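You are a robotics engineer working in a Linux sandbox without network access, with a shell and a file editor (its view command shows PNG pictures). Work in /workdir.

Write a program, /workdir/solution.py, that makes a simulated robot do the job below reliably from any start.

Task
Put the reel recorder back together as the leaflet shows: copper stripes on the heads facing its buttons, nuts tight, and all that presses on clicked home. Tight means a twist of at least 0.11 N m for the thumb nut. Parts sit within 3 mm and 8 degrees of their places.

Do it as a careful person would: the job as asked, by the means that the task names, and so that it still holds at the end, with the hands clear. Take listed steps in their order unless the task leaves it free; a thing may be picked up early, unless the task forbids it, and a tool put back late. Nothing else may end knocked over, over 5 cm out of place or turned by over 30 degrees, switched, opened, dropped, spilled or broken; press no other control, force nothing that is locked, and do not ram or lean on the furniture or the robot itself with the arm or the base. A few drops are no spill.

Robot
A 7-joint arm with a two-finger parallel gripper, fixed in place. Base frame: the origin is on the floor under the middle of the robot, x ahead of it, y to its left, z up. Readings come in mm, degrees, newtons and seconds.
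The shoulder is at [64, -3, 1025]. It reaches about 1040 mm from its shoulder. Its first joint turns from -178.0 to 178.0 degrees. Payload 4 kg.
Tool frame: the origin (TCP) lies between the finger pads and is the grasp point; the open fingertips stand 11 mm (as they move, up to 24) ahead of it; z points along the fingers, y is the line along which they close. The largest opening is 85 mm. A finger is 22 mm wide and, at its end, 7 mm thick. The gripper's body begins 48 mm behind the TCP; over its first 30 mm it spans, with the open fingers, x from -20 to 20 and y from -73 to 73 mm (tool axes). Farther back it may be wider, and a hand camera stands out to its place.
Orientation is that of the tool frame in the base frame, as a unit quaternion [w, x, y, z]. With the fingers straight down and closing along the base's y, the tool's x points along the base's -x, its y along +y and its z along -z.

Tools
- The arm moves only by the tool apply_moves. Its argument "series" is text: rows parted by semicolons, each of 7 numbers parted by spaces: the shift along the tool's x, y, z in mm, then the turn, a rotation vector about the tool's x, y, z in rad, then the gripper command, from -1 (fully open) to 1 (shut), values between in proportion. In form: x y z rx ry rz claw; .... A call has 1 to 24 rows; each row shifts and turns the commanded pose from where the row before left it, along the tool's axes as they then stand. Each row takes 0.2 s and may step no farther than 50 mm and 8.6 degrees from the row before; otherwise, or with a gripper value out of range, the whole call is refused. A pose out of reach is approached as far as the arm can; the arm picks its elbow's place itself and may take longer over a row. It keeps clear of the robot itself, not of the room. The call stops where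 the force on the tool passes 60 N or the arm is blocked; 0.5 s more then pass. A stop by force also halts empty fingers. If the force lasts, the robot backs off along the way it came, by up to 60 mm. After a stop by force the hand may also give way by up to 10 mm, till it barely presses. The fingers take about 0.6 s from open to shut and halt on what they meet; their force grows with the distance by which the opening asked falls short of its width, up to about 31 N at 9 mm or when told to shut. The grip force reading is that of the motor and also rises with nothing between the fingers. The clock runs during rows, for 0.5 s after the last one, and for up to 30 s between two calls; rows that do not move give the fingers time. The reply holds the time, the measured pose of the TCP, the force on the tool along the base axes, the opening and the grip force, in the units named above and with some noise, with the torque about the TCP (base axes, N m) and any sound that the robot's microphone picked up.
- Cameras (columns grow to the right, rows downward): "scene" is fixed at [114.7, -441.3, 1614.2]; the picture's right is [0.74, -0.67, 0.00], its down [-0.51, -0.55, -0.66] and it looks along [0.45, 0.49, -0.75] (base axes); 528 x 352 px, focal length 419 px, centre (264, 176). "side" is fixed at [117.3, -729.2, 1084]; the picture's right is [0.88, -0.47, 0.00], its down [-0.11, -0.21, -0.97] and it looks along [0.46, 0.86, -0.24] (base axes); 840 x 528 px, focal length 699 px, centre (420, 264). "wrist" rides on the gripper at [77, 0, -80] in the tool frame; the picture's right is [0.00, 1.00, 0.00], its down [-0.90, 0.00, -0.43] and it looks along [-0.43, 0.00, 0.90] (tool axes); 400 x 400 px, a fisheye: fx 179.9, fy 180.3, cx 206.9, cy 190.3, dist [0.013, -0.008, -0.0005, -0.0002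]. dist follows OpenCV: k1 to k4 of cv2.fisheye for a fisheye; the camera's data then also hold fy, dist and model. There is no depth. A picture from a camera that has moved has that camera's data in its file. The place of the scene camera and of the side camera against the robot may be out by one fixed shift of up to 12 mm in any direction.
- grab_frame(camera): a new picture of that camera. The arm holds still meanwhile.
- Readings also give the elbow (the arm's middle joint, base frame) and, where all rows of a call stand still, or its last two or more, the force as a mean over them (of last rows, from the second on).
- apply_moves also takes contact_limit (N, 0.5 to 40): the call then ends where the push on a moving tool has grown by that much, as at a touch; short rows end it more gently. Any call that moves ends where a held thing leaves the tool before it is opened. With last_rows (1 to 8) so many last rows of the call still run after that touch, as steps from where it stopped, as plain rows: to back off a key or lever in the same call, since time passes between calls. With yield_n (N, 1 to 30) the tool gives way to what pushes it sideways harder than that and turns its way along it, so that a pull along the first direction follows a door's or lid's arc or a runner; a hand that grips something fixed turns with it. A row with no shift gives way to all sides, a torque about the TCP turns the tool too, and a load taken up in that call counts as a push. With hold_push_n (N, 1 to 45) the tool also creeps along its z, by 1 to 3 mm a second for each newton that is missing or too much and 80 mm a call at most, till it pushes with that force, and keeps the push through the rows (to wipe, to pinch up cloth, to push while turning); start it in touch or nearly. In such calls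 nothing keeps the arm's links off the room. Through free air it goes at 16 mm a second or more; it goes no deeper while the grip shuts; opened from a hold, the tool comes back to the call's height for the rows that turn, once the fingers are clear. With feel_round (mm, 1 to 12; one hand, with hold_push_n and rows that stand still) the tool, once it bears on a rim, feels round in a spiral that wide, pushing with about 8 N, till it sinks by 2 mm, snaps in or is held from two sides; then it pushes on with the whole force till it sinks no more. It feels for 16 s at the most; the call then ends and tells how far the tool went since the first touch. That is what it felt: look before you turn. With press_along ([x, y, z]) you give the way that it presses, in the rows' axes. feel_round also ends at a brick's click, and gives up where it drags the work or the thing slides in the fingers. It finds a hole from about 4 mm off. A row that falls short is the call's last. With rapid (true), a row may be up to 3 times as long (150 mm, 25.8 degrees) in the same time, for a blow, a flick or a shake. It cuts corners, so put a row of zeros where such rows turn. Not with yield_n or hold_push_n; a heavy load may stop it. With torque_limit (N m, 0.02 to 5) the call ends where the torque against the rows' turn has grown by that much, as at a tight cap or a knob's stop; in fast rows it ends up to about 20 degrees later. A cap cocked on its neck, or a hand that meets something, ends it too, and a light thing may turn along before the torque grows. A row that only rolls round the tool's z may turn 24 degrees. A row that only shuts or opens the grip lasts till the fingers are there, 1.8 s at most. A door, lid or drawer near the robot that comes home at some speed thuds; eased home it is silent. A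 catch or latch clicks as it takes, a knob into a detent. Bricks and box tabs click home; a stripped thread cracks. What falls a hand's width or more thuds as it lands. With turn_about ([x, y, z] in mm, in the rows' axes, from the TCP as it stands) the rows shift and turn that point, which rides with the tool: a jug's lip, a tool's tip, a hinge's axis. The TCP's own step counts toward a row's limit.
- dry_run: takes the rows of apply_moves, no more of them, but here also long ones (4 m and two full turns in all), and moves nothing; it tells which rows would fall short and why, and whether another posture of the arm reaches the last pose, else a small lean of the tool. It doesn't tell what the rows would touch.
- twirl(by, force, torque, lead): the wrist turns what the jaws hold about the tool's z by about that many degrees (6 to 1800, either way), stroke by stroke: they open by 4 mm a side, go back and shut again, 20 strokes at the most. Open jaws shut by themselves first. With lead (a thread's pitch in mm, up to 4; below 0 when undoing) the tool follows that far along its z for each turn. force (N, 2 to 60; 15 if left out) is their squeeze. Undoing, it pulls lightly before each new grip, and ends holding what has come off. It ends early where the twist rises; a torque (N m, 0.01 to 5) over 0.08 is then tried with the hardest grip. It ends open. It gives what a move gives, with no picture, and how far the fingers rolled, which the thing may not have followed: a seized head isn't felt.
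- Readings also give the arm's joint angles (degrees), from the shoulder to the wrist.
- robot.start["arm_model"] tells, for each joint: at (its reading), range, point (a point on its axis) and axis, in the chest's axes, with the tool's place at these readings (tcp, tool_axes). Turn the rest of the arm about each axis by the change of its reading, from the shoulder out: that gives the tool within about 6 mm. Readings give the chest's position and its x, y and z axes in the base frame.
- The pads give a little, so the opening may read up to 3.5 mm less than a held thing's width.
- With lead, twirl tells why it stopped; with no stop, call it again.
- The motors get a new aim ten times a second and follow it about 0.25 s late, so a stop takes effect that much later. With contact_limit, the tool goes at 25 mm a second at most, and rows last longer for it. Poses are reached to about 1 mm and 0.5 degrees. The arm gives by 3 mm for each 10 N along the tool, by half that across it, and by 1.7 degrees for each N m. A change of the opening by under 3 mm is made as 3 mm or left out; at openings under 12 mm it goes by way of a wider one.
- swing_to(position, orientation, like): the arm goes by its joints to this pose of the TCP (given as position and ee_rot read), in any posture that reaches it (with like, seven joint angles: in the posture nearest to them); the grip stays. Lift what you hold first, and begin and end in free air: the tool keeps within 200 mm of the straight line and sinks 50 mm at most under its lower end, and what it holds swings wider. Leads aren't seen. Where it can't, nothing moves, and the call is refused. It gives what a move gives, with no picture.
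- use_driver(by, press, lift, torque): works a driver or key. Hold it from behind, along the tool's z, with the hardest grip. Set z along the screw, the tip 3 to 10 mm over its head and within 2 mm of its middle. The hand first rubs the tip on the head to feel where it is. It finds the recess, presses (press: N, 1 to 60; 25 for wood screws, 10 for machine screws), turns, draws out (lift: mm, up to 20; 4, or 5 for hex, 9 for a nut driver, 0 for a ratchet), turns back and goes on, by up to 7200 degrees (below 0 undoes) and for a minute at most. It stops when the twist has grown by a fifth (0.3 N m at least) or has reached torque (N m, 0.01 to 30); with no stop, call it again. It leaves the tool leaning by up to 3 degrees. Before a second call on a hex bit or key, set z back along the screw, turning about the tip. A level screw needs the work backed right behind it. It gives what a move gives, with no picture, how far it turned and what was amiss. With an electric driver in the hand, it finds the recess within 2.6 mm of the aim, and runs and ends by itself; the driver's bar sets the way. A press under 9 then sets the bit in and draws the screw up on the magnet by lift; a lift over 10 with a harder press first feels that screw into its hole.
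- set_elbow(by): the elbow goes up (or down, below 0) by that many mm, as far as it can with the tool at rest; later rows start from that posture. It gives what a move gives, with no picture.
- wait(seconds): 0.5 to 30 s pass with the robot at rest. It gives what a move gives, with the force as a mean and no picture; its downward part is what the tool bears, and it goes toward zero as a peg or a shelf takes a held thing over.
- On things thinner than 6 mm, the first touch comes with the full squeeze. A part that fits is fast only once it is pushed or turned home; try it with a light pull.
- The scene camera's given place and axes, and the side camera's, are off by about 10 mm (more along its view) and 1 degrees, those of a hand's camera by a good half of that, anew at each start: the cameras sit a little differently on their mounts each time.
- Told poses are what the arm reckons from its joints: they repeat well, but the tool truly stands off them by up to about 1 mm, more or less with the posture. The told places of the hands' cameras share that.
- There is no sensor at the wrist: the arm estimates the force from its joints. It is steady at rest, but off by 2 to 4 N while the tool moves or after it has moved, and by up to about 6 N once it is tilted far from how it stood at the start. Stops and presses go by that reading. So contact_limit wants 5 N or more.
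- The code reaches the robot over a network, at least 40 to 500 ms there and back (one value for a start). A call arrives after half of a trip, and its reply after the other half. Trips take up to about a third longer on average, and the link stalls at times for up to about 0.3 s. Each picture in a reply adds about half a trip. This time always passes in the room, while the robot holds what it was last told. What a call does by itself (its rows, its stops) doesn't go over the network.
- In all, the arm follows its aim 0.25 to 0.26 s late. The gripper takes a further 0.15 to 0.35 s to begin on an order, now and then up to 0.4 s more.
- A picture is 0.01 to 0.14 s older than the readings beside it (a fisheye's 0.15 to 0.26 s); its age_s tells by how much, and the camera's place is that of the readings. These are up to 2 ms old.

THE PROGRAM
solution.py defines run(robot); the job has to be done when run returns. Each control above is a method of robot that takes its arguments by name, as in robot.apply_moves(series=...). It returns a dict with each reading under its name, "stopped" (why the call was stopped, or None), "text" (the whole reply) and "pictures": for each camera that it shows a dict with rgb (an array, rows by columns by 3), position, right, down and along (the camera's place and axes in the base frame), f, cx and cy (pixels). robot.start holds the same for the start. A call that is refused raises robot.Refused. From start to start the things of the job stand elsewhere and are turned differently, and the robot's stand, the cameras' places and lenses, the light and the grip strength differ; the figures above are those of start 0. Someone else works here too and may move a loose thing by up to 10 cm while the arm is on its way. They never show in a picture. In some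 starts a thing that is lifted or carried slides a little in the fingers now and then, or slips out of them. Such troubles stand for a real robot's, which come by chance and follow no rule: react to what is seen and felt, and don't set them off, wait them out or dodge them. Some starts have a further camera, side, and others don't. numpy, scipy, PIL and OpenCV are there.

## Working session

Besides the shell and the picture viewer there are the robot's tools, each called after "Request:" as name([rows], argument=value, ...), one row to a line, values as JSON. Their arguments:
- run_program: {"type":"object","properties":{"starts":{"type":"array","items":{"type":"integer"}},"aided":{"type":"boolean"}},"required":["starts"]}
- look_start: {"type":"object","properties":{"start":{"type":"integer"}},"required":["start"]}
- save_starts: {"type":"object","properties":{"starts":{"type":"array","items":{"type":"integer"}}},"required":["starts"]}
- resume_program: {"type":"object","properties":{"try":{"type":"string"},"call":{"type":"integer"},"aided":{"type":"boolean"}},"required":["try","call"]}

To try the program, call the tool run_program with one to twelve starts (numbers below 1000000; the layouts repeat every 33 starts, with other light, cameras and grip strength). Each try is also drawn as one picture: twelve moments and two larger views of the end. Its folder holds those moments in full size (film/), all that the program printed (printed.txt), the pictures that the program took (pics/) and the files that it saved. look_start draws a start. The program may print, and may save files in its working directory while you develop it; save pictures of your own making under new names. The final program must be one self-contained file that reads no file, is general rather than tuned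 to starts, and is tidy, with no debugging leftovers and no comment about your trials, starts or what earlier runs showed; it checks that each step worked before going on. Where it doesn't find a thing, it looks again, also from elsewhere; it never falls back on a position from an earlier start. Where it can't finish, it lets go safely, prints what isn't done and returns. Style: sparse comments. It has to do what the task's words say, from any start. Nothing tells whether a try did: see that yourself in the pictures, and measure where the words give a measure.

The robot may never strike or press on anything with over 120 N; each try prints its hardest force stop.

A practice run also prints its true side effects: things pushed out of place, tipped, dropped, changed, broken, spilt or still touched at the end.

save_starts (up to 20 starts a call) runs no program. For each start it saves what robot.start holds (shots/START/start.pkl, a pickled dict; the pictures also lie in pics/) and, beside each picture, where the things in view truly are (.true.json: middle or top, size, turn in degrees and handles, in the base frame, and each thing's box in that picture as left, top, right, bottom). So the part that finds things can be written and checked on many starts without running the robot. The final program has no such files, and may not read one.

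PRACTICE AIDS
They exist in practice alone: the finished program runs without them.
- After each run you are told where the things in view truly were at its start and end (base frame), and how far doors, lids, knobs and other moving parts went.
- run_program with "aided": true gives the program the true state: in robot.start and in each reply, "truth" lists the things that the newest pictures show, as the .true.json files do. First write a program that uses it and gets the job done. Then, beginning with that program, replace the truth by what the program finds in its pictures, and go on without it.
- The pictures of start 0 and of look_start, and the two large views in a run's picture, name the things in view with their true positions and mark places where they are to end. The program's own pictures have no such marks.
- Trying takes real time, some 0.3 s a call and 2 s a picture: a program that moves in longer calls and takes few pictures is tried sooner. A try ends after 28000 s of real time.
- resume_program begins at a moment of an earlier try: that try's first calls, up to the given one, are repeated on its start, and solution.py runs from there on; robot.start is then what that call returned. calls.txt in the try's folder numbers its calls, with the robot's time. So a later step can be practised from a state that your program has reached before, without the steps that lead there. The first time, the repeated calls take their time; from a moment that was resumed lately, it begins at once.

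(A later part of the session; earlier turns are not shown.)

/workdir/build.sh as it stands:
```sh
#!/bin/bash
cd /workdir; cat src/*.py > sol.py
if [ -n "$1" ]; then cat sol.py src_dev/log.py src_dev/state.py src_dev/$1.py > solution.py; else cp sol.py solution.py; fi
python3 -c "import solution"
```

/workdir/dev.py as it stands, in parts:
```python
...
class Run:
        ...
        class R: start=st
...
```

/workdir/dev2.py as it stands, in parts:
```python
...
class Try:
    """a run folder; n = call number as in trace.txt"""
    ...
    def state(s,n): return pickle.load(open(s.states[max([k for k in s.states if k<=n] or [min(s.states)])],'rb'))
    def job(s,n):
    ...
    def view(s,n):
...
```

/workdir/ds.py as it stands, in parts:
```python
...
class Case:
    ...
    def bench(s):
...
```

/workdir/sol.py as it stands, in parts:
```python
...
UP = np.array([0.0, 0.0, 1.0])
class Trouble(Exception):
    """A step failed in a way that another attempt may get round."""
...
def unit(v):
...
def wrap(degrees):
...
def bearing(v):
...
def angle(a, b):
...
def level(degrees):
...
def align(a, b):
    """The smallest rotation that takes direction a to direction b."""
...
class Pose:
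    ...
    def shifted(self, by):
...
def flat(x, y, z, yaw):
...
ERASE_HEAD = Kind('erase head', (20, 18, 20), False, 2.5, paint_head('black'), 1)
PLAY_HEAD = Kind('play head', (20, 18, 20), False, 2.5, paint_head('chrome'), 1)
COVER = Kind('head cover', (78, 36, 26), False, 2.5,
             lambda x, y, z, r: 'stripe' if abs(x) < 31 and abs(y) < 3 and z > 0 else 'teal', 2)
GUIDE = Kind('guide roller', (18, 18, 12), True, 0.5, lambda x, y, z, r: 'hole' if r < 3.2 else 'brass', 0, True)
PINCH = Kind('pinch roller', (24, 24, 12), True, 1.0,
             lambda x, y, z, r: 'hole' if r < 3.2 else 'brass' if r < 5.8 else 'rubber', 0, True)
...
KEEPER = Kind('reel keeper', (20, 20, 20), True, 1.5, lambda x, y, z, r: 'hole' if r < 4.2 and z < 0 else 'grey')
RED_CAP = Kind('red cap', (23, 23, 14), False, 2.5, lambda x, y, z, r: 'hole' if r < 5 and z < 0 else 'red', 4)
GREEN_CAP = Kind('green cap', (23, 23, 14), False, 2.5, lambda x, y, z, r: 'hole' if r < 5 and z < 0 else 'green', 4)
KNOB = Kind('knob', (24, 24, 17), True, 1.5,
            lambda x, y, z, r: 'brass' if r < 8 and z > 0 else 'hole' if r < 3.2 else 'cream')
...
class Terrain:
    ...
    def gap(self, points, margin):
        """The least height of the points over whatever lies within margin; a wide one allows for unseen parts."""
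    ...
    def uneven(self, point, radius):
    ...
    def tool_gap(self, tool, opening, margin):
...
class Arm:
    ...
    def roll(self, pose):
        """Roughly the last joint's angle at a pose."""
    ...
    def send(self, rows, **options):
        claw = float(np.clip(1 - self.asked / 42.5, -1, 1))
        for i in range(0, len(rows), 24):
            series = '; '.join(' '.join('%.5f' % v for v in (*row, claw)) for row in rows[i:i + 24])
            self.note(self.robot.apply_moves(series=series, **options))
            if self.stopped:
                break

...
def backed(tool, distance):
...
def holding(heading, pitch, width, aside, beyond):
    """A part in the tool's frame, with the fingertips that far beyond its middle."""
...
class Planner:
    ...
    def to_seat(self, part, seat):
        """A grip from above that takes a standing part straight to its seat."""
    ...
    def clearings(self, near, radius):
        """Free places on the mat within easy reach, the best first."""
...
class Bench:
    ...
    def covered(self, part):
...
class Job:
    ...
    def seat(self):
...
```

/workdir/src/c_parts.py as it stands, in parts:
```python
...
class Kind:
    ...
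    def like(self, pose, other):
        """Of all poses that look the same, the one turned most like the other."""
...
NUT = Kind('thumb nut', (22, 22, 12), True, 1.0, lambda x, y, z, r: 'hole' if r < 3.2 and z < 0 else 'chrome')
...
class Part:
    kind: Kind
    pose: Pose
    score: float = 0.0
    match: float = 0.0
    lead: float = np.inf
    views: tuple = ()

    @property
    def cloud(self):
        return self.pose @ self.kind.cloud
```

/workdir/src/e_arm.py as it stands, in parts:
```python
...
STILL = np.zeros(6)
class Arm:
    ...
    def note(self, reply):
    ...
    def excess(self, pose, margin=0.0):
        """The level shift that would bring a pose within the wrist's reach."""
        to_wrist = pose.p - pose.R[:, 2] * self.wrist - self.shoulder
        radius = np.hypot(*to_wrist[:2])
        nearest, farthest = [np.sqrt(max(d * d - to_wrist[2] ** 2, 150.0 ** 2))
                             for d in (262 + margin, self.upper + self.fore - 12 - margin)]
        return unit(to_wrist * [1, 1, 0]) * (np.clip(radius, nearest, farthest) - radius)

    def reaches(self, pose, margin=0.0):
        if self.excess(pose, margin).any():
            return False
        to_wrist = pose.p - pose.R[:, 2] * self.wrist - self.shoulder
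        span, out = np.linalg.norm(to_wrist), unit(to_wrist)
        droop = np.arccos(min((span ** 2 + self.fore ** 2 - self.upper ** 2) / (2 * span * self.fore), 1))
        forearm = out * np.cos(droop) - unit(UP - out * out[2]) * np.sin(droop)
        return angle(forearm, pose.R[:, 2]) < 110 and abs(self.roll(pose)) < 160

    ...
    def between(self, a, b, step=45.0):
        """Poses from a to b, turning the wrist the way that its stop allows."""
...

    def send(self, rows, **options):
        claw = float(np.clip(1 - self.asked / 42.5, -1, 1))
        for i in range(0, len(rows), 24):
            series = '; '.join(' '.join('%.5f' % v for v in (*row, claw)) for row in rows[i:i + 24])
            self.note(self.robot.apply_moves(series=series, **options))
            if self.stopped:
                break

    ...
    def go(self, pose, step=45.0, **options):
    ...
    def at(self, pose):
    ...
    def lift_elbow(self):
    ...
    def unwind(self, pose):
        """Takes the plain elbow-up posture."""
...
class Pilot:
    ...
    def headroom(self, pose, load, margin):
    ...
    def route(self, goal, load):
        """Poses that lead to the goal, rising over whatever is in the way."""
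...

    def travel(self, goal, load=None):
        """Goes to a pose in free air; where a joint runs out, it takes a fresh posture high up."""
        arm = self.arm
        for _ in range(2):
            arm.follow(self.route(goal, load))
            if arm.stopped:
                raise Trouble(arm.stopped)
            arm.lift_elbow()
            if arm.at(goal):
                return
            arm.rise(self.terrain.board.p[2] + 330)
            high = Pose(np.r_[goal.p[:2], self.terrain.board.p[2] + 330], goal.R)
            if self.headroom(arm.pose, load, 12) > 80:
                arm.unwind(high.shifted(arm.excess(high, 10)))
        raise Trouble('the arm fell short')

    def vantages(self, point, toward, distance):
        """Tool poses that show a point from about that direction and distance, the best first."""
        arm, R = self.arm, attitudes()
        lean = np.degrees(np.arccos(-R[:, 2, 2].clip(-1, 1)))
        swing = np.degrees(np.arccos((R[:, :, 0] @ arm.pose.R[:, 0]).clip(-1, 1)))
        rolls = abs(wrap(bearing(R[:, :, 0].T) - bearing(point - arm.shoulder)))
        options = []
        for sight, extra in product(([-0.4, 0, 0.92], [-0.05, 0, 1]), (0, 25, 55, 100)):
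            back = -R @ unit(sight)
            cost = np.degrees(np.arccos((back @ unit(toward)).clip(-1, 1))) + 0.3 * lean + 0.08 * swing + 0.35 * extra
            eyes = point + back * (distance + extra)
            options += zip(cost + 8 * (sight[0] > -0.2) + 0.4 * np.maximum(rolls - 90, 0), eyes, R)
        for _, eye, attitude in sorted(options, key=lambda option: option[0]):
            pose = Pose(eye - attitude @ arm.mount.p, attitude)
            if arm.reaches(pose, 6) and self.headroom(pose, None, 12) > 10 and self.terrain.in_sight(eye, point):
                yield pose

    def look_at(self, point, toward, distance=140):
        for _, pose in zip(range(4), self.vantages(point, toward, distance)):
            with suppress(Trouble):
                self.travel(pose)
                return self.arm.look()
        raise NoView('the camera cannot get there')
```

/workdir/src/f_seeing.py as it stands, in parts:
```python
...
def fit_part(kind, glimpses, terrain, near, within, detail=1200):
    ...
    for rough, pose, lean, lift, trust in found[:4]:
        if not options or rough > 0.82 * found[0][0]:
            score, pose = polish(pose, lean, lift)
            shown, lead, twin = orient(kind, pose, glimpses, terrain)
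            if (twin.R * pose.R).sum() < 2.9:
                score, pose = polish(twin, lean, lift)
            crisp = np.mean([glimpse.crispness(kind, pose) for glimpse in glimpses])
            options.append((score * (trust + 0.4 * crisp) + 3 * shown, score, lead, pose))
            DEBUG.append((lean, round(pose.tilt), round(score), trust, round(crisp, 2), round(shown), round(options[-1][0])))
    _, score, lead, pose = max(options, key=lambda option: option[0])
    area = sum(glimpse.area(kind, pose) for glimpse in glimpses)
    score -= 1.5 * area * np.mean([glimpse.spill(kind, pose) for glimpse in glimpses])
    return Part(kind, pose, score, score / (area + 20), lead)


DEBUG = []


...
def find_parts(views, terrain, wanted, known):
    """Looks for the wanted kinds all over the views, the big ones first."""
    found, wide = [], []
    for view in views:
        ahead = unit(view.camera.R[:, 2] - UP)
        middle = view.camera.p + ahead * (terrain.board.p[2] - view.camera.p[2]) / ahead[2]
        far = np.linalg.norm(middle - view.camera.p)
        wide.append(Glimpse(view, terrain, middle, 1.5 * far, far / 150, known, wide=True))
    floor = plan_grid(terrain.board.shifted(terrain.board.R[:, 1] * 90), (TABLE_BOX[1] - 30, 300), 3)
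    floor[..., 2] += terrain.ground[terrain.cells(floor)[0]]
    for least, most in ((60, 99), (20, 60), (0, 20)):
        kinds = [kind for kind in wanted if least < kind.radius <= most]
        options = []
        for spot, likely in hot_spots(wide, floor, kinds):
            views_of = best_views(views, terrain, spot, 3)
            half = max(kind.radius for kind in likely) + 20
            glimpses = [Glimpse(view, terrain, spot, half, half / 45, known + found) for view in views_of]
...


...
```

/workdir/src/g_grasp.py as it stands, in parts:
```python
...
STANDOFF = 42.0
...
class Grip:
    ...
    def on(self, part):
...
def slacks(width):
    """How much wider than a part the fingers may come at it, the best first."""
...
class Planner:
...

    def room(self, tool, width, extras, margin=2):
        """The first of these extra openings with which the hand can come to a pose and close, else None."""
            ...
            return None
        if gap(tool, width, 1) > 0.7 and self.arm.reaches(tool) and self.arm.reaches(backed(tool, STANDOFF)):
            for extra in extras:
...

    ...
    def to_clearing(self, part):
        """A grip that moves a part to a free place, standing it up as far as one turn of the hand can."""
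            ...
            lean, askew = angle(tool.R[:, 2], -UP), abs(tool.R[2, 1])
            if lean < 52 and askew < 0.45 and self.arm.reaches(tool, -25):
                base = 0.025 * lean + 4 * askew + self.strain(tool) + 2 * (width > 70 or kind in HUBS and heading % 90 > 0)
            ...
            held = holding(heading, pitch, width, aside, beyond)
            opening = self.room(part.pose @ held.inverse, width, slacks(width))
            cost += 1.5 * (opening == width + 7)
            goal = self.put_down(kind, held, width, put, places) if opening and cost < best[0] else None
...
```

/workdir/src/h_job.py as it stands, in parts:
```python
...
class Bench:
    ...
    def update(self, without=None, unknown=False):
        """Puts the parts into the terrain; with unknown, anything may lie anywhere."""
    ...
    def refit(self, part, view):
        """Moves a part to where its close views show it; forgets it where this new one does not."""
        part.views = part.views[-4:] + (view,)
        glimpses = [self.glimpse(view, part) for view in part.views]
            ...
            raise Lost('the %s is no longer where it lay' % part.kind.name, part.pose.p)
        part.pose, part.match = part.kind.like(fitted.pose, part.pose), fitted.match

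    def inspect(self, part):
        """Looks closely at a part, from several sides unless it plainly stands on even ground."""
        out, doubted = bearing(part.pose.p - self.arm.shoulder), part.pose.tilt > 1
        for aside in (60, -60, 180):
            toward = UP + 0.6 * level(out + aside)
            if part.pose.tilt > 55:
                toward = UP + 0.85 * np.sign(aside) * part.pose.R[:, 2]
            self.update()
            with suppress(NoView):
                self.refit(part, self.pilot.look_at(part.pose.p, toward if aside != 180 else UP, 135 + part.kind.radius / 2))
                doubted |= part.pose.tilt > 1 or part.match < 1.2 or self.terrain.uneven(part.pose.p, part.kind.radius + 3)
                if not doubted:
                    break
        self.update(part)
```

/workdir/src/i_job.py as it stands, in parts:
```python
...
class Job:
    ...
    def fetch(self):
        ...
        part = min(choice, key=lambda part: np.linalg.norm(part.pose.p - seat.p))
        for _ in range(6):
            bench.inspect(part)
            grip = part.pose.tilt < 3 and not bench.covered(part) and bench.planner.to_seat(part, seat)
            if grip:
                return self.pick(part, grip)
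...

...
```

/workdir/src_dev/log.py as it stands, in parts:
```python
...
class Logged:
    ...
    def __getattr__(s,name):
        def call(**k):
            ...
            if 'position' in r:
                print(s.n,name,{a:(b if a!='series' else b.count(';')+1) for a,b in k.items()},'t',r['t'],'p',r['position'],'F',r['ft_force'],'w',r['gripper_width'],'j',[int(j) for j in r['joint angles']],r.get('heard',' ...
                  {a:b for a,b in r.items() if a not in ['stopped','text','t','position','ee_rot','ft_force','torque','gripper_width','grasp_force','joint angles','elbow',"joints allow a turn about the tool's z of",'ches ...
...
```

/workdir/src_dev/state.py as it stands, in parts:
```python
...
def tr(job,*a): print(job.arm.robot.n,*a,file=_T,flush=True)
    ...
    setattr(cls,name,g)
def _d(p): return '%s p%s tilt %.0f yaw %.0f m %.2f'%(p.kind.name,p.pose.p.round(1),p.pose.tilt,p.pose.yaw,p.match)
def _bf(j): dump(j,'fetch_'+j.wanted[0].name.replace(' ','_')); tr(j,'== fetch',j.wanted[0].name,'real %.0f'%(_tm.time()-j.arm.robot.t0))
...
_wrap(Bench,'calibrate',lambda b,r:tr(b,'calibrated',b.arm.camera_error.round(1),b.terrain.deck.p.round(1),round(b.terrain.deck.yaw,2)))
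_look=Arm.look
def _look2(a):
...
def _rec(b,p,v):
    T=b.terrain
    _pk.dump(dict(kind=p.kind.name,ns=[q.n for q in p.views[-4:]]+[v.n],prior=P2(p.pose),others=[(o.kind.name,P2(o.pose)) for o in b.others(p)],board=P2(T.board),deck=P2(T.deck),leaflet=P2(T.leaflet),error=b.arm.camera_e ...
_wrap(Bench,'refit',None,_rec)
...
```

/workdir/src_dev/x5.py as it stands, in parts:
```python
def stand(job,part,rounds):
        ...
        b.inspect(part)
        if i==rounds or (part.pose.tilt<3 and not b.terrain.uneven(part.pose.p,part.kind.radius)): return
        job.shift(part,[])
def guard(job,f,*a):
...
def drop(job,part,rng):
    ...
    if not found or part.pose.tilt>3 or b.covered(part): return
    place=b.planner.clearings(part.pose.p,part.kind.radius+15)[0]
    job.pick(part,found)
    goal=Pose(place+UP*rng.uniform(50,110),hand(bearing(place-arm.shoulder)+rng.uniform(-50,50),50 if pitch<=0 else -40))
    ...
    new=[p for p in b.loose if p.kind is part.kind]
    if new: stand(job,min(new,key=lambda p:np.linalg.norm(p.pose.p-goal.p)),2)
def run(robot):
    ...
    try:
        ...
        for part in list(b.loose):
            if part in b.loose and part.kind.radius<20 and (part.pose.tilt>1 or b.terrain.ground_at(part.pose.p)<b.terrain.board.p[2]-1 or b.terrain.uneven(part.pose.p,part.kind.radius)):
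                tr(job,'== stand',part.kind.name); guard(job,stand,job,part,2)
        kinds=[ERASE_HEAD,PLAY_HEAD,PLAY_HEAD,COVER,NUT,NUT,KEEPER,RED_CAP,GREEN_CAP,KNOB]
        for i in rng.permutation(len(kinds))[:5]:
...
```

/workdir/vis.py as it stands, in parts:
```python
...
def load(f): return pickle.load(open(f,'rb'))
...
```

```bash
cd /workdir && python3 - <<'E'
s=open('src/f_seeing.py').read()
s=s.replace("""            DEBUG.append((lean, round(pose.tilt), round(score), trust, round(crisp, 2), round(shown), round(options[-1][0])))
    _, score, lead, pose = max(options, key=lambda option: option[0])
""","""    worth, score, lead, pose = max(options, key=lambda option: option[0])
    rivals = [option[0] for option in options if angle(kind.like(option[3], pose).R[:, 2], pose.R[:, 2]) > 25]
""")
s=s.replace("    return Part(kind, pose, score, score / (area + 20), lead)\n\n\nDEBUG = []\n","    return Part(kind, pose, score, score / (area + 20), lead > 12 and max(rivals, default=0) < 0.93 * worth)\n")
open('src/f_seeing.py','w').write(s)
s=open('src/c_parts.py').read()
s=s.replace("    lead: float = np.inf\n","    sure: bool = False\n")
open('src/c_parts.py','w').write(s)
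s=open('src/e_arm.py').read()
s=s.replace('''    def vantages(self, point, toward, distance):
        """Tool poses that show a point from about that direction and distance, the best first."""''','''    def vantages(self, point, toward, distance, views):
        """Tool poses that show a point from about that direction and distance, and not as these views do."""''')
s=s.replace("""            eyes = point + back""","""            for view in views:
                cost += 2 * np.maximum(25 - np.degrees(np.arccos((back @ unit(view.camera.p - point)).clip(-1, 1))), 0)
            eyes = point + back""")
s=s.replace("""    def look_at(self, point, toward, distance=140):
        for _, pose in zip(range(4), self.vantages(point, toward, distance)):""","""    def look_at(self, point, toward, distance, views=()):
        for _, pose in zip(range(4), self.vantages(point, toward, distance, views)):""")
open('src/e_arm.py','w').write(s)
s=open('src/h_job.py').read()
s=s.replace("part.views[-4:] + (view,)","part.views[-5:] + (view,)")
s=s.replace("part.pose, part.match = part.kind.like(fitted.pose, part.pose), fitted.match","part.pose, part.match, part.sure = part.kind.like(fitted.pose, part.pose), fitted.match, fitted.sure")
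a=s.index("    def inspect(")
s=s[:a]+'''    def inspect(self, part):
        """Looks closely at a part, from several sides unless it plainly stands on even ground."""
        asked, doubted = [UP + 0.6 * level(bearing(part.pose.p - self.arm.shoulder) + 60)], part.pose.tilt > 1
        while len(asked) < 6:
            self.update()
            with suppress(NoView):
                self.refit(part, self.pilot.look_at(part.pose.p, asked[-1], 135 + part.kind.radius / 2, part.views))
                doubted |= part.pose.tilt > 1 or part.match < 1.2 or self.terrain.uneven(part.pose.p, part.kind.radius + 3)
                if part.sure and (len(asked) > 2 or not doubted):
                    break
            yaw = bearing(part.pose.R[:, 2 if 45 < part.pose.tilt < 135 else 0])
            sides = [UP + 0.9 * level(yaw + aside) for aside in (0, 180, 90, 270)]
            asked.append(max(sides, key=lambda side: min(angle(side, other) for other in asked)))
        self.update(part)
'''
open('src/h_job.py','w').write(s)
s=open('src_dev/state.py').read()
s=s.replace("p.views[-4:]","p.views[-5:]").replace("p.pose.yaw,p.match)","p.pose.yaw,p.match)+' ?'*(not p.sure)")
open('src_dev/state.py','w').write(s)
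E
./build.sh x5; ls runs/019_start11/state* | tail -3; tail -12 runs/019_start11/trace.txt | cut -c1-140
cat > t20.py <<'E'
from dev2 import *
T=Try('019_start11'); n=max(T.states); job=T.job(n); b=job.bench; a=job.arm; pl=b.planner
print([(p.kind.name,p.pose.p.round()) for p in b.loose if p.pose.p[0]<330 and abs(p.pose.p[1])<200], b.terrain.deck.p, a.shoulder,a.upper,a.fore,a.wrist)
part=min([p for p in b.loose if p.kind is NUT],key=lambda p:np.linalg.norm(p.pose.p-job.seat().p)); b.update(part)
print(part.pose.p)
for pitch in (-30,-20,-10,0,10,20,30):
  print(pitch,end=': ')
  for h in range(0,360,30):
    held=holding(h,pitch,22,0,2); tool=part.pose@held.inverse
    hd=round(wrap(bearing(align(tool.R[:,2],-UP)@tool.R[:,0])))
    print('%d(%s%s%.0f)'%(hd,'R'*int(a.reaches(tool)),'B'*int(a.reaches(backed(tool,42))),min(b.terrain.tool_gap(backed(tool,k),29,2) for k in (0,8,20))),end=' ')
  print()
E
python3 t20.py
```

```text
runs/019_start11/state_274_fetch_thumb_nut.pkl
runs/019_start11/state_276_fetch_thumb_nut.pkl
runs/019_start11/state_278_fetch_thumb_nut.pkl
272 == fetch thumb nut real 654
274   refit 2 thumb nut p[266.2  -7.3 754.8] tilt 0 yaw 59 m 1.81
274 !! fetch Trouble there is no way to grip the thumb nut
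274 == fetch thumb nut real 658
276   refit 3 thumb nut p[266.3  -7.3 754.8] tilt 0 yaw 59 m 1.84
276 !! fetch Trouble there is no way to grip the thumb nut
276 == fetch thumb nut real 661
278   refit 4 thumb nut p[266.4  -7.3 754.8] tilt 0 yaw 59 m 1.87
278 !! fetch Trouble there is no way to grip the thumb nut
278 == fetch thumb nut real 664
280   refit 5 thumb nut p[266.4  -7.3 754.8] tilt 0 yaw 59 m 1.86
280 !! fetch Trouble there is no way to grip the thumb nut
[('knob', array([254., 119., 757.])), ('knob', array([256., 167., 757.])), ('thumb nut', array([266.,  -7., 755.])), ('thumb nut', array([ 238., -156.,  755.]))] [419.86  -0.12 823.83] [  59.9    -0.02 1024.8 ] 420.80430130881507 314.44080524003243 309.50012924068386
[266.38  -7.28 754.83]
-30: 59(RB-58) 89(RB-40) 119(-22) 149(-1) 179(-1) -151(-1) -121(-22) -91(RB-40) -61(RB-58) -31(RB-51) -1(RB-44) 29(RB-51) 
-20: 59(RB-50) 89(-46) 119(-32) 149(1) 179(1) -151(1) -121(-33) -91(-44) -61(RB-50) -31(RB-48) -1(RB-36) 29(RB-46) 
-10: 59(B-41) 89(-42) 119(-34) 149(3) 179(3) -151(3) -121(-34) -91(-42) -61(B-40) -31(RB-40) -1(RB-15) 29(RB-40) 
0: 59(-39) 89(-39) 119(-38) 149(-33) 179(4) -151(-33) -121(-39) -91(-39) -61(-38) -31(-33) -1(3) 29(-33) 
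10: 59(-34) 89(-42) 119(B-40) 149(RB-40) 179(-6) -151(RB-40) -121(B-41) -91(-42) -61(-34) -31(3) -1(3) 29(3) 
20: 59(-33) 89(-44) 119(RB-50) 149(-48) 179(-32) -151(R-46) -121(RB-50) -91(-46) -61(-32) -31(1) -1(1) 29(1) 
30: 59(-22) 89(RB-40) 119(RB-58) 149(-51) 179(-42) -151(-51) -121(RB-58) -91(RB-40) -61(-22) -31(-1) -1(-1) 29(-1) 
```

```bash
cd /workdir && cat > t20.py <<'E'
from dev2 import *
T=Try('019_start11'); print(T.log[0][2]['arm_model']['range'], [(t['name'],t['centre']) for t in T.log[0][2]['truth'] if 'nut' in t['name']])
n=max(T.states); job=T.job(n); b=job.bench; a=job.arm; pl=b.planner
part=min([p for p in b.loose if p.kind is NUT],key=lambda p:np.linalg.norm(p.pose.p-job.seat().p))
for bare in (0,1):
  if bare: b.seated=[]
  b.update(part); out=[]
  for pitch in range(-50,51,3):
    for h in range(0,360,5):
      for aside in (0,5,-5):
        held=holding(h,pitch,22,aside,4-11*np.sin(np.radians(abs(pitch)))*.6); tool=part.pose@held.inverse
        d=np.linalg.norm(tool.p-tool.R[:,2]*a.wrist-a.shoulder)
        if d>235:
            g=min(b.terrain.tool_gap(backed(tool,k),29,2) for k in (0,8,20))
            if g>0: out.append((round(d),round(wrap(bearing(align(tool.R[:,2],-UP)@tool.R[:,0]))),pitch,aside,round(a.roll(tool)),round(g,1)))
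  print(bare,sorted(out)[::-1][:8])
import collections
J=[r['joint angles'] for d in glob.glob('runs/019*')+glob.glob('runs/020*') for _,_,r in pickle.load(open(d+'/log.pkl','rb'))['log'] if 'joint angles' in r]
print(np.min(J,0),np.max(J,0))
E
python3 t20.py | sed 's/np.float64//g'
```

```text
[[-175.0, 175.0], [-126.0, 126.0], [-175.0, 175.0], [2.0, 145.0], [-175.0, 175.0], [-117.0, 117.0], [-175.0, 175.0]] [('thumb nut', [338.0, 472.0, 746.0]), ('thumb nut', [238.0, -156.0, 755.0]), ('thumb nut', [267.0, -7.0, 755.0])]
0 [(281, 179, 13, -5, -179, (0.5)), (265, 179, 10, -5, -179, (2.6)), (265, 174, 10, -5, 177, (2.6)), (265, -176, 10, -5, -175, (2.6)), (254, 179, 7, 0, -179, (2.0)), (249, 179, 7, -5, -179, (2.6)), (249, 174, 7, -5, 177, (2.6)), (249, 169, 7, -5, 173, (2.6))]
1 [(281, 179, 13, -5, -179, (0.5)), (265, 179, 10, -5, -179, (2.6)), (265, 174, 10, -5, 177, (2.6)), (265, -176, 10, -5, -175, (2.6)), (259, -1, -8, 0, 1, (1.7)), (254, 179, 7, 0, -179, (2.0)), (254, 4, -8, 5, 5, (2.6)), (254, -1, -8, 5, 1, (2.6))]
[-125.4  -78.5 -134.3   19.5 -175.  -118.3 -176.5] [175.6 106.3 163.1 142.1 175.  117.8 175.7]
```

```bash
cd /workdir && awk '$1>=196 && $1<=240 && $2!="grab_frame"' runs/019_start1/calls_full.txt | sed -E "s/F \[[^]]*\] //; s/'series'/n/; s/'orientation'.*'like'/like/; s/ t [0-9.]+//; s/apply_moves/mv/" | cut -c1-190; python3 - <<'E'
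import pickle,glob,numpy as np
for d in sorted(glob.glob('/workdir/runs/019*')+glob.glob('/workdir/runs/020*')):
    L=pickle.load(open(d+'/log.pkl','rb'))['log']; J=np.array([r['joint angles'] for _,_,r in L if 'joint angles' in r])
    print(d[-11:],'j3>45: %d'%(abs(J[:,2])>45).sum(),'j6<0: %d'%(J[:,5]<0).sum(),'j5>90: %d'%(abs(J[:,4])>90).sum(),'swing',sum(a=='swing_to' for a,_,_ in L),'elbow',sum(a=='set_elbow' for a,_,_ in L),end=' | ')
E
```

```text
197 mv {n: 6} p [491.2, 572.0, 859.5] w 32.3 j [54, 58, -18, 52, 41, 64, -99]   
199 mv {n: 15} p [377.5, 521.9, 812.1] w 32.3 j [46, 68, -41, 44, 35, 88, -14]   
200 set_elbow {'by': 300} p [377.7, 522.0, 812.3] w 32.3 j [53, 64, -17, 44, 15, 84, -5]   {'out of reach, approached as far as the arm can': 'row 1'}
202 mv {n: 2} p [377.8, 521.0, 812.2] w 32.3 j [53, 64, -17, 44, 15, 85, -5]   
204 mv {n: 3} p [347.7, 468.9, 821.9] w 32.3 j [47, 47, -20, 81, 17, 54, -11]   
206 mv {n: 20} p [344.0, 548.8, 807.8] w 35.2 j [73, 66, -17, 54, 52, 84, 51]   
208 mv {n: 13} p [427.7, 473.5, 818.6] w 35.2 j [29, 44, -28, 109, 117, 12, 0]   
209 set_elbow {'by': 300} p [427.9, 473.7, 818.5] w 35.2 j [33, 43, -23, 110, 125, 9, -8]   {'out of reach, approached as far as the arm can': 'row 1'}
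211 mv {n: 20} p [377.7, 521.1, 811.7] w 35.2 j [75, 69, 55, 45, 133, -93, -158]   
212 set_elbow {'by': 300} p [378.2, 521.3, 813.1] w 35.2 j [62, 63, 11, 44, 170, -84, -174]   {'out of reach, approached as far as the arm can': 'row 1'}
214 mv {n: 3} p [347.4, 469.0, 821.3] w 35.2 j [70, 46, 22, 83, 160, -54, -163]   
215 set_elbow {'by': 300} p [347.7, 469.2, 821.1] w 35.2 j [65, 45, 13, 82, 168, -53, -169]   {'out of reach, approached as far as the arm can': 'row 1'}
217 mv {n: 3} p [380.3, 529.1, 816.4] w 32.3 j [69, 55, 23, 63, 158, -65, -166]   
218 set_elbow {'by': 300} p [380.5, 529.2, 816.8] w 32.3 j [65, 54, 14, 63, 166, -63, -172]   {'out of reach, approached as far as the arm can': 'row 1'}
220 mv {n: 2} p [381.8, 529.7, 805.5] w 32.3 j [65, 55, 14, 64, 166, -62, -171]   
221 mv {n: 7, 'contact_limit': 10} p [381.2, 529.3, 775.5] w 32.3 j [70, 58, 25, 65, 154, -60, -164]   
222 mv {n: 1} p [381.3, 529.2, 775.2] w 17.9 j [70, 58, 25, 65, 154, -60, -164]   
223 mv {n: 4, 'contact_limit': 15} p [381.3, 529.0, 789.9] w 17.9 j [72, 58, 31, 65, 149, -63, -161]   
224 mv {n: 24} p [399.4, 359.2, 894.9] w 17.9 j [83, 83, 118, 91, 97, -117, -175]   {'out of reach, approached as far as the arm can': 'row 14 (row 14: joint 6, 7 at its end (1 is at the sho
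225 mv {n: 3} p [399.9, 359.1, 872.5] w 17.9 j [84, 84, 114, 93, 97, -113, -175]   
226 set_elbow {'by': 300} p [399.9, 359.1, 872.2] w 17.9 j [84, 84, 114, 93, 97, -113, -175]   {'out of reach, approached as far as the arm can': 'row 1'}
227 mv {n: 6} p [399.7, 356.6, 934.5] w 17.9 j [83, 78, 118, 88, 102, -117, -175]   {'out of reach, approached as far as the arm can': 'row 2 (row 2: joint 6, 7 at its end (1 is at the shoul
228 mv {n: 12} p [399.8, 353.6, 934.9] w 17.9 j [83, 78, 118, 89, 102, -117, -175]   {'out of reach, approached as far as the arm can': 'row 1 (row 1: joint 6, 7 at its end (1 is at the shou
229 mv {n: 14} p [399.9, 350.2, 935.1] w 17.9 j [83, 78, 118, 89, 102, -117, -175]   {'out of reach, approached as far as the arm can': 'row 1 (row 1: joint 6, 7 at its end (1 is at the shou
230 set_elbow {'by': 300} p [399.8, 350.3, 935.0] w 17.9 j [83, 78, 118, 89, 102, -117, -175]   {'out of reach, approached as far as the arm can': 'row 1'}
231 mv {n: 5} p [399.2, 347.5, 958.4] w 17.9 j [83, 75, 118, 88, 104, -118, -175]   {'out of reach, approached as far as the arm can': 'row 1 (row 1: joint 6, 7 at its end (1 is at the shoul
232 mv {n: 12} p [399.7, 344.0, 959.4] w 17.9 j [82, 75, 119, 88, 104, -118, -175]   {'out of reach, approached as far as the arm can': 'row 1 (row 1: joint 6, 7 at its end (1 is at the shou
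233 mv {n: 1} p [399.6, 344.2, 959.3] w 17.9 j [82, 75, 119, 88, 104, -118, -175]   
234 mv {n: 23} p [426.3, -190.1, 807.0] w 17.9 j [19, 68, 89, 113, 109, -81, -117]   
235 set_elbow {'by': 300} p [426.6, -190.3, 807.2] w 17.9 j [-9, 35, 25, 112, 155, -37, -158]   {'out of reach, approached as far as the arm can': 'row 1'}
236 mv {n: 8, 'contact_limit': 8} p [425.1, -189.6, 776.9] w 17.9 j [-5, 40, 31, 113, 144, -36, -149]   
237 mv {n: 1} p [425.1, -189.6, 777.0] w 32.3 j [-5, 40, 31, 113, 144, -36, -149]   
238 mv {n: 4, 'contact_limit': 10} p [425.0, -189.6, 789.0] w 32.3 j [-4, 39, 33, 113, 145, -38, -149]   
239 mv {n: 2} p [424.9, -189.9, 814.2] w 32.3 j [0, 37, 39, 112, 145, -42, -149]   
240 mv {n: 9} p [413.5, -188.1, 812.6] w 32.3 j [11, 39, 44, 113, 157, -39, -115]   
/019_start0 j3>45: 5 j6<0: 9 j5>90: 0 swing 1 elbow 29 | /019_start1 j3>45: 40 j6<0: 120 j5>90: 108 swing 2 elbow 44 | 019_start10 j3>45: 19 j6<0: 7 j5>90: 0 swing 1 elbow 32 | 019_start11 j3>45: 33 j6<0: 0 j5>90: 2 swing 4 elbow 30 | 019_start12 j3>45: 6 j6<0: 0 j5>90: 0 swing 1 elbow 13 | /019_start2 j3>45: 3 j6<0: 14 j5>90: 0 swing 2 elbow 27 | /019_start3 j3>45: 9 j6<0: 0 j5>90: 0 swing 1 elbow 28 | /019_start4 j3>45: 6 j6<0: 5 j5>90: 0 swing 1 elbow 20 | /019_start6 j3>45: 26 j6<0: 0 j5>90: 2 swing 2 elbow 38 | /019_start7 j3>45: 21 j6<0: 5 j5>90: 0 swing 1 elbow 43 | /019_start8 j3>45: 23 j6<0: 0 j5>90: 8 swing 4 elbow 36 | /019_start9 j3>45: 6 j6<0: 0 j5>90: 0 swing 1 elbow 18 | /020_start0 j3>45: 62 j6<0: 129 j5>90: 127 swing 2 elbow 55 | /020_start1 j3>45: 38 j6<0: 81 j5>90: 58 swing 3 elbow 37 | 020_start10 j3>45: 27 j6<0: 35 j5>90: 24 swing 2 elbow 41 | 020_start16 j3>45: 15 j6<0: 46 j5>90: 36 swing 2 elbow 29 | /020_start2 j3>45: 8 j6<0: 18 j5>90: 10 swing 2 elbow 19 | 020_start22 j3>45: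 6 j6<0: 21 j5>90: 10 swing 5 elbow 23 | 020_start25 j3>45: 15 j6<0: 40 j5>90: 26 swing 8 elbow 39 | 020_start28 j3>45: 11 j6<0: 29 j5>90: 10 swing 2 elbow 30 | 020_start29 j3>45: 38 j6<0: 51 j5>90: 30 swing 3 elbow 44 | /020_start8 j3>45: 25 j6<0: 29 j5>90: 16 swing 1 elbow 28 | 
```

```bash
cd /workdir && cat > src_dev/x6.py <<'E'

def run(robot):
    import time
    for s in ('0 0 0 0 0 1.5 -1; 0 0 0 0 0 1.5 -1','0 0 0 0 0 -1.5 -1; 0 0 100 0 0 -1.5 -1','; '.join(['-20 0 5 0 0 -.1 -1']*24),'-900 0 0 0 0 0 -1; 900 0 0 0 0 0 -1'):
        t=time.time(); r=robot.dry_run(series=s); print('%.2f'%(time.time()-t),{k:v for k,v in r.items() if k not in('truth','text')},'\n  TEXT',r['text'][:400])
E
./build.sh x6
```

```text
(no output)
```

Request:
run_program(starts=[0], aided=true)

```text
start 0: the program ran to its end; ended at 1 s after 4 calls; force stops 0; side effects: none; picture: runs/021_start0/film.png
truly, at the start (base frame, mm): reel recorder deck middle [570.0, 150.0, 804.0], turned -90.0 degrees; reel table middle [613.0, 591.0, 754.0], turned -72.0 degrees; full tape reel middle [635.0, 405.0, 767.0], turned -90.0 degrees; guide roller middle [351.0, 495.0, 748.0], turned 88.0 degrees; reel table middle [728.0, -272.0, 752.0], turned 59.0 degrees; empty tape reel middle [635.0, -105.0, 767.0], turned -90.0 degrees; guide roller middle [484.0, -271.0, 755.0], turned 7.0 degrees; pinch roller middle [353.0, -21.0, 751.0], turned 109.0 degrees; reel keeper middle [532.0, 543.0, 759.0], turned -143.0 degrees; control knob middle [350.0, 594.0, 753.0], turned 0.0 degrees; reel keeper middle [392.0, -143.0, 759.0], turned -166.0 degrees; control knob middle [365.0, 237.0, 757.0], turned -92.0 degrees; thumb nut middle [436.0, 542.0, 755.0], turned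 73.0 degrees; thumb nut middle [529.0, -319.0, 751.0], turned -166.0 degrees; thumb nut middle [416.0, 8.0, 755.0], turned 37.0 degrees; erase head middle [346.0, 399.0, 754.0], turned 166.0 degrees
truly, at the end (base frame, mm): reel recorder deck middle [570.0, 150.0, 804.0], turned -90.0 degrees; reel table middle [613.0, 591.0, 754.0], turned -72.0 degrees; full tape reel middle [635.0, 405.0, 767.0], turned -90.0 degrees; guide roller middle [351.0, 495.0, 748.0], turned 88.0 degrees; reel table middle [728.0, -272.0, 752.0], turned 59.0 degrees; empty tape reel middle [635.0, -105.0, 767.0], turned -90.0 degrees; guide roller middle [484.0, -271.0, 755.0], turned 7.0 degrees; pinch roller middle [353.0, -21.0, 751.0], turned 109.0 degrees; reel keeper middle [532.0, 543.0, 759.0], turned -143.0 degrees; control knob middle [350.0, 594.0, 753.0], turned 0.0 degrees; reel keeper middle [392.0, -143.0, 759.0], turned -166.0 degrees; control knob middle [365.0, 237.0, 757.0], turned -92.0 degrees; thumb nut middle [436.0, 542.0, 755.0], turned 73.0 degrees; thumb nut middle [529.0, -319.0, 751.0], turned -166.0 degrees; thumb nut middle [416.0, 8.0, 755.0], turned 37.0 degrees; erase head middle [346.0, 399.0, 754.0], turned 166.0 degrees
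0.19 {'stopped': None, 'every row is in reach': '', 'pictures': {}} 
  TEXT every row is in reach
0.43 {'stopped': None, 'would fall short': 'row 2 (row 2: joint 6, 7 at its end (1 is at the shoulder); short by 58.0 mm and 50.0 degrees; another posture of the arm reaches the last pose)', 'pictures': {}} 
  TEXT would fall short: row 2 (row 2: joint 6, 7 at its end (1 is at the shoulder); short by 58.0 mm and 50.0 degrees; another posture of the arm reaches the last pose)
0.36 {'stopped': None, 'would fall short': 'row 14, 15, 16, 17, 18, 19, 20, 21, 22, 23, 24 (row 14: joint 6, 7 at its end (1 is at the shoulder); short by 17.0 mm and 5.0 degrees; no clear posture reaches the last pose from here; it does with the tool turned by [22.0, -20.0, 0.0] degrees about the base axes)', 'pictures': {}} 
  TEXT would fall short: row 14, 15, 16, 17, 18, 19, 20, 21, 22, 23, 24 (row 14: joint 6, 7 at its end (1 is at the shoulder); short by 17.0 mm and 5.0 degrees; no clear posture reaches the last pose from here; it does with the tool turned by [22.0, -20.0, 0.0] degrees about the base axes)
0.45 {'stopped': None, 'would fall short': 'row 1, 2 (row 1: joint 6 at its end (1 is at the shoulder); short by 550.0 mm and 0.0 degrees; another posture of the arm reaches the last pose)', 'pictures': {}} 
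  TEXT would fall short: row 1, 2 (row 1: joint 6 at its end (1 is at the shoulder); short by 550.0 mm and 0.0 degrees; another posture of the arm reaches the last pose)
```

```bash
cd /workdir && python3 - <<'E'
s=open('src/e_arm.py').read()
s=s.replace("    def reaches(self, pose, margin=0.0):","    def reaches(self, pose, margin=0.0, winding=160):")
s=s.replace("abs(self.roll(pose)) < 160","abs(self.roll(pose)) < winding")
s=s.replace("(262 + margin,","(256 + margin,")
a=s.index("    def send("); b=s.index("    def go(")
s=s[:a]+'''    def series(self, rows):
        claw = float(np.clip(1 - self.asked / 42.5, -1, 1))
        return '; '.join(' '.join('%.5f' % v for v in (*row, claw)) for row in rows)

    def send(self, rows, **options):
        for i in range(0, len(rows), 24):
            self.note(self.robot.apply_moves(series=self.series(rows[i:i + 24]), **options))
            if self.stopped:
                break

    def rows(self, poses):
        steps = [a.inverse @ b for a, b in zip([self.pose] + poses, poses)]
        return [np.r_[step.p, Rotation.from_matrix(step.R).as_rotvec()] for step in steps]

    def follow(self, poses, **options):
        way = []
        for last, pose, row in zip([self.pose] + poses, poses, self.rows(poses)):
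            too_long = np.linalg.norm(row[:3]) > 49.5 or np.linalg.norm(row[3:]) > 0.149
            way += self.between(last, pose) if too_long else [pose]
        self.send(self.rows(way) + [STILL], **options)

    def manages(self, poses):
        """Whether the arm is in a plain posture from which no joint runs out along these poses."""
        if abs(self.joints[4]) > 100 or abs(self.joints[2]) > 75:
            return False
        stride = len(poses) // 24 + 1
        return 'would fall short' not in self.robot.dry_run(series=self.series(self.rows(poses[::-stride][::-1])))

'''+s[b:]
a=s.index("    def travel("); b=s.index("    def vantages(")
s=s[:a]+'''    def travel(self, goal, load=None):
        """Goes to a pose in free air, by way of a fresh posture where the present one will not do."""
        arm, start = self.arm, self.arm.pose
        poses = self.route(goal, load)
        if len(poses) < 4 or arm.manages(poses):
            self.fly(poses)
        if not arm.at(goal):
            self.fly(self.route(self.lofty(start), load))
            if self.headroom(arm.pose, load, 12) > 80:
                arm.unwind(self.lofty(goal))
            self.fly(self.route(goal, load))
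        if not arm.at(goal):
            self.fly(self.route(self.lofty(goal), load))
            raise Trouble('the arm fell short')

    def fly(self, poses):
        self.arm.follow(poses)
        if self.arm.stopped:
            raise Trouble(self.arm.stopped)
        self.arm.lift_elbow()

    def lofty(self, pose):
        """An upright pose high over this one."""
        high = Pose(np.r_[pose.p[:2], self.terrain.board.p[2] + 280], align(pose.R[:, 2], -UP) @ pose.R)
        return high.shifted(self.arm.excess(high, 40))

'''+s[b:]
open('src/e_arm.py','w').write(s)
s=open('src/g_grasp.py').read()
s=s.replace("def room(self, tool, width, extras, margin=2):","def room(self, tool, width, extras, margin=2, winding=160):")
s=s.replace("if gap(tool, width, 1) > 0.7 and self.arm.reaches(tool) and self.arm.reaches(backed(tool, STANDOFF)):","if gap(tool, width, 1) > 0.7 and all(self.arm.reaches(backed(tool, back), 0, winding) for back in (0, STANDOFF)):")
s=s.replace("self.arm.reaches(tool, -25):","self.arm.reaches(tool, -25, 181):")
s=s.replace("opening = self.room(part.pose @ held.inverse, width, slacks(width))\n","opening = self.room(part.pose @ held.inverse, width, slacks(width), winding=181)\n")
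open('src/g_grasp.py','w').write(s)
E
./build.sh x5; cat > t20.py <<'E'
from dev2 import *
T=Try('019_start11'); n=max(T.states); job=T.job(n); b=job.bench; a=job.arm; pl=b.planner
part=min([p for p in b.loose if p.kind is NUT],key=lambda p:np.linalg.norm(p.pose.p-job.seat().p))
# map of grippable places in the front strip
P0=part.pose; b.loose=[part]
for kind in (NUT,KEEPER):
  part.kind=kind; print(kind.name)
  for x in (290,280,270,266,260,250,235,220):
    row=''
    for y in (0,20,40,60,80,100,130):
        part.pose=flat(x,y,749+kind.half[2],59); b.update(part); t=time.time(); g=pl.to_clearing(part)
        row+=' %4s'%(round(a.roll(g.on(part))) if g else '-')
    print(x,row,'%.1f s'%(time.time()-t))
E
python3 t20.py
```

```text
thumb nut
290     -    -    -    -    -    -    - 1.2 s
280     -    -    -    -    -    -  -32 0.1 s
270   179  175  170  166   52   59  -32 0.1 s
266   179  175  170  166   51   58  -32 0.1 s
260   179   47   46   -2   -6   48  -16 0.1 s
250    42   46   44   -3   -7  -11  -16 0.1 s
235   -40   43   41   -4    3   -1    6 0.1 s
220    37   34   30   24   20    8    4 0.1 s
reel keeper
290     -    -    -    -    -    -    - 1.7 s
280     -    -    -    -   53   52  -32 0.1 s
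270   179   49   47   46   51   58  -33 0.1 s
266   179   48   47   51   49   57  -18 0.1 s
260   179   47   45   -2   -6  -10  -15 0.2 s
250    42   45   43   -3   -7  -11  -16 0.1 s
235   -40   43   40   -4    3   -1    6 0.1 s
220    36   33   30   23   20   -2    4 0.1 s
```

```bash
cd /workdir && python3 - <<'E'
s=open('src/i_job.py').read()
s=s.replace("""        for _ in range(6):
            bench.inspect(part)
            grip = part.pose.tilt < 3 and not bench.covered(part) and bench.planner.to_seat(part, seat)
""","""        for moves in range(6):
            bench.inspect(part)
            ready = part.pose.tilt < 3 and (part.sure or moves > 1) and not bench.covered(part)
            grip = ready and bench.planner.to_seat(part, seat)
""")
open('src/i_job.py','w').write(s)
s=open('src_dev/x5.py').read()
s=s.replace("    place=b.planner.clearings(part.pose.p,part.kind.radius+15)[0]\n","    place=(b.planner.clearings(part.pose.p,part.kind.radius+15)+b.planner.clearings(part.pose.p,part.kind.radius)+[part.pose.p])[0]\n")
s=s.replace("(part.pose.tilt<3 and not b.terrain.uneven(part.pose.p,part.kind.radius)): return","(part.pose.tilt<3 and part.sure and part.pose.p[0]>285 and not b.terrain.uneven(part.pose.p,part.kind.radius)): return tr(job,'stood',i,_d(part))")
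s=s.replace("goal.p)),2)","goal.p)),4)").replace("guard(job,stand,job,part,2)","guard(job,stand,job,part,3)")
s=s.replace("(part.pose.tilt>1 or b.terrain.ground_at","(part.pose.tilt>1 or (part.pose.p[0]<290 and abs(part.pose.p[1])<70) or b.terrain.ground_at")
s=s.replace("kinds=[ERASE_HEAD,PLAY_HEAD,PLAY_HEAD,COVER,NUT,NUT,KEEPER,RED_CAP,GREEN_CAP,KNOB]","kinds=[ERASE_HEAD,PLAY_HEAD,COVER,COVER,NUT,NUT,KEEPER,RED_CAP,GREEN_CAP,KNOB,PINCH,GUIDE]")
open('src_dev/x5.py','w').write(s)
s=open('src_dev/state.py').read()
s=s.replace("_look=Arm.look","""_unw=Arm.unwind
def _unw2(a,pose):
    j=[int(x) for x in a.joints]; _unw(a,pose); tr(type('J',(),{'arm':a}),'  unwind',j,[int(x) for x in a.joints])
Arm.unwind=_unw2
_look=Arm.look""")
open('src_dev/state.py','w').write(s)
E
./build.sh x5
```

```text
(no output)
```

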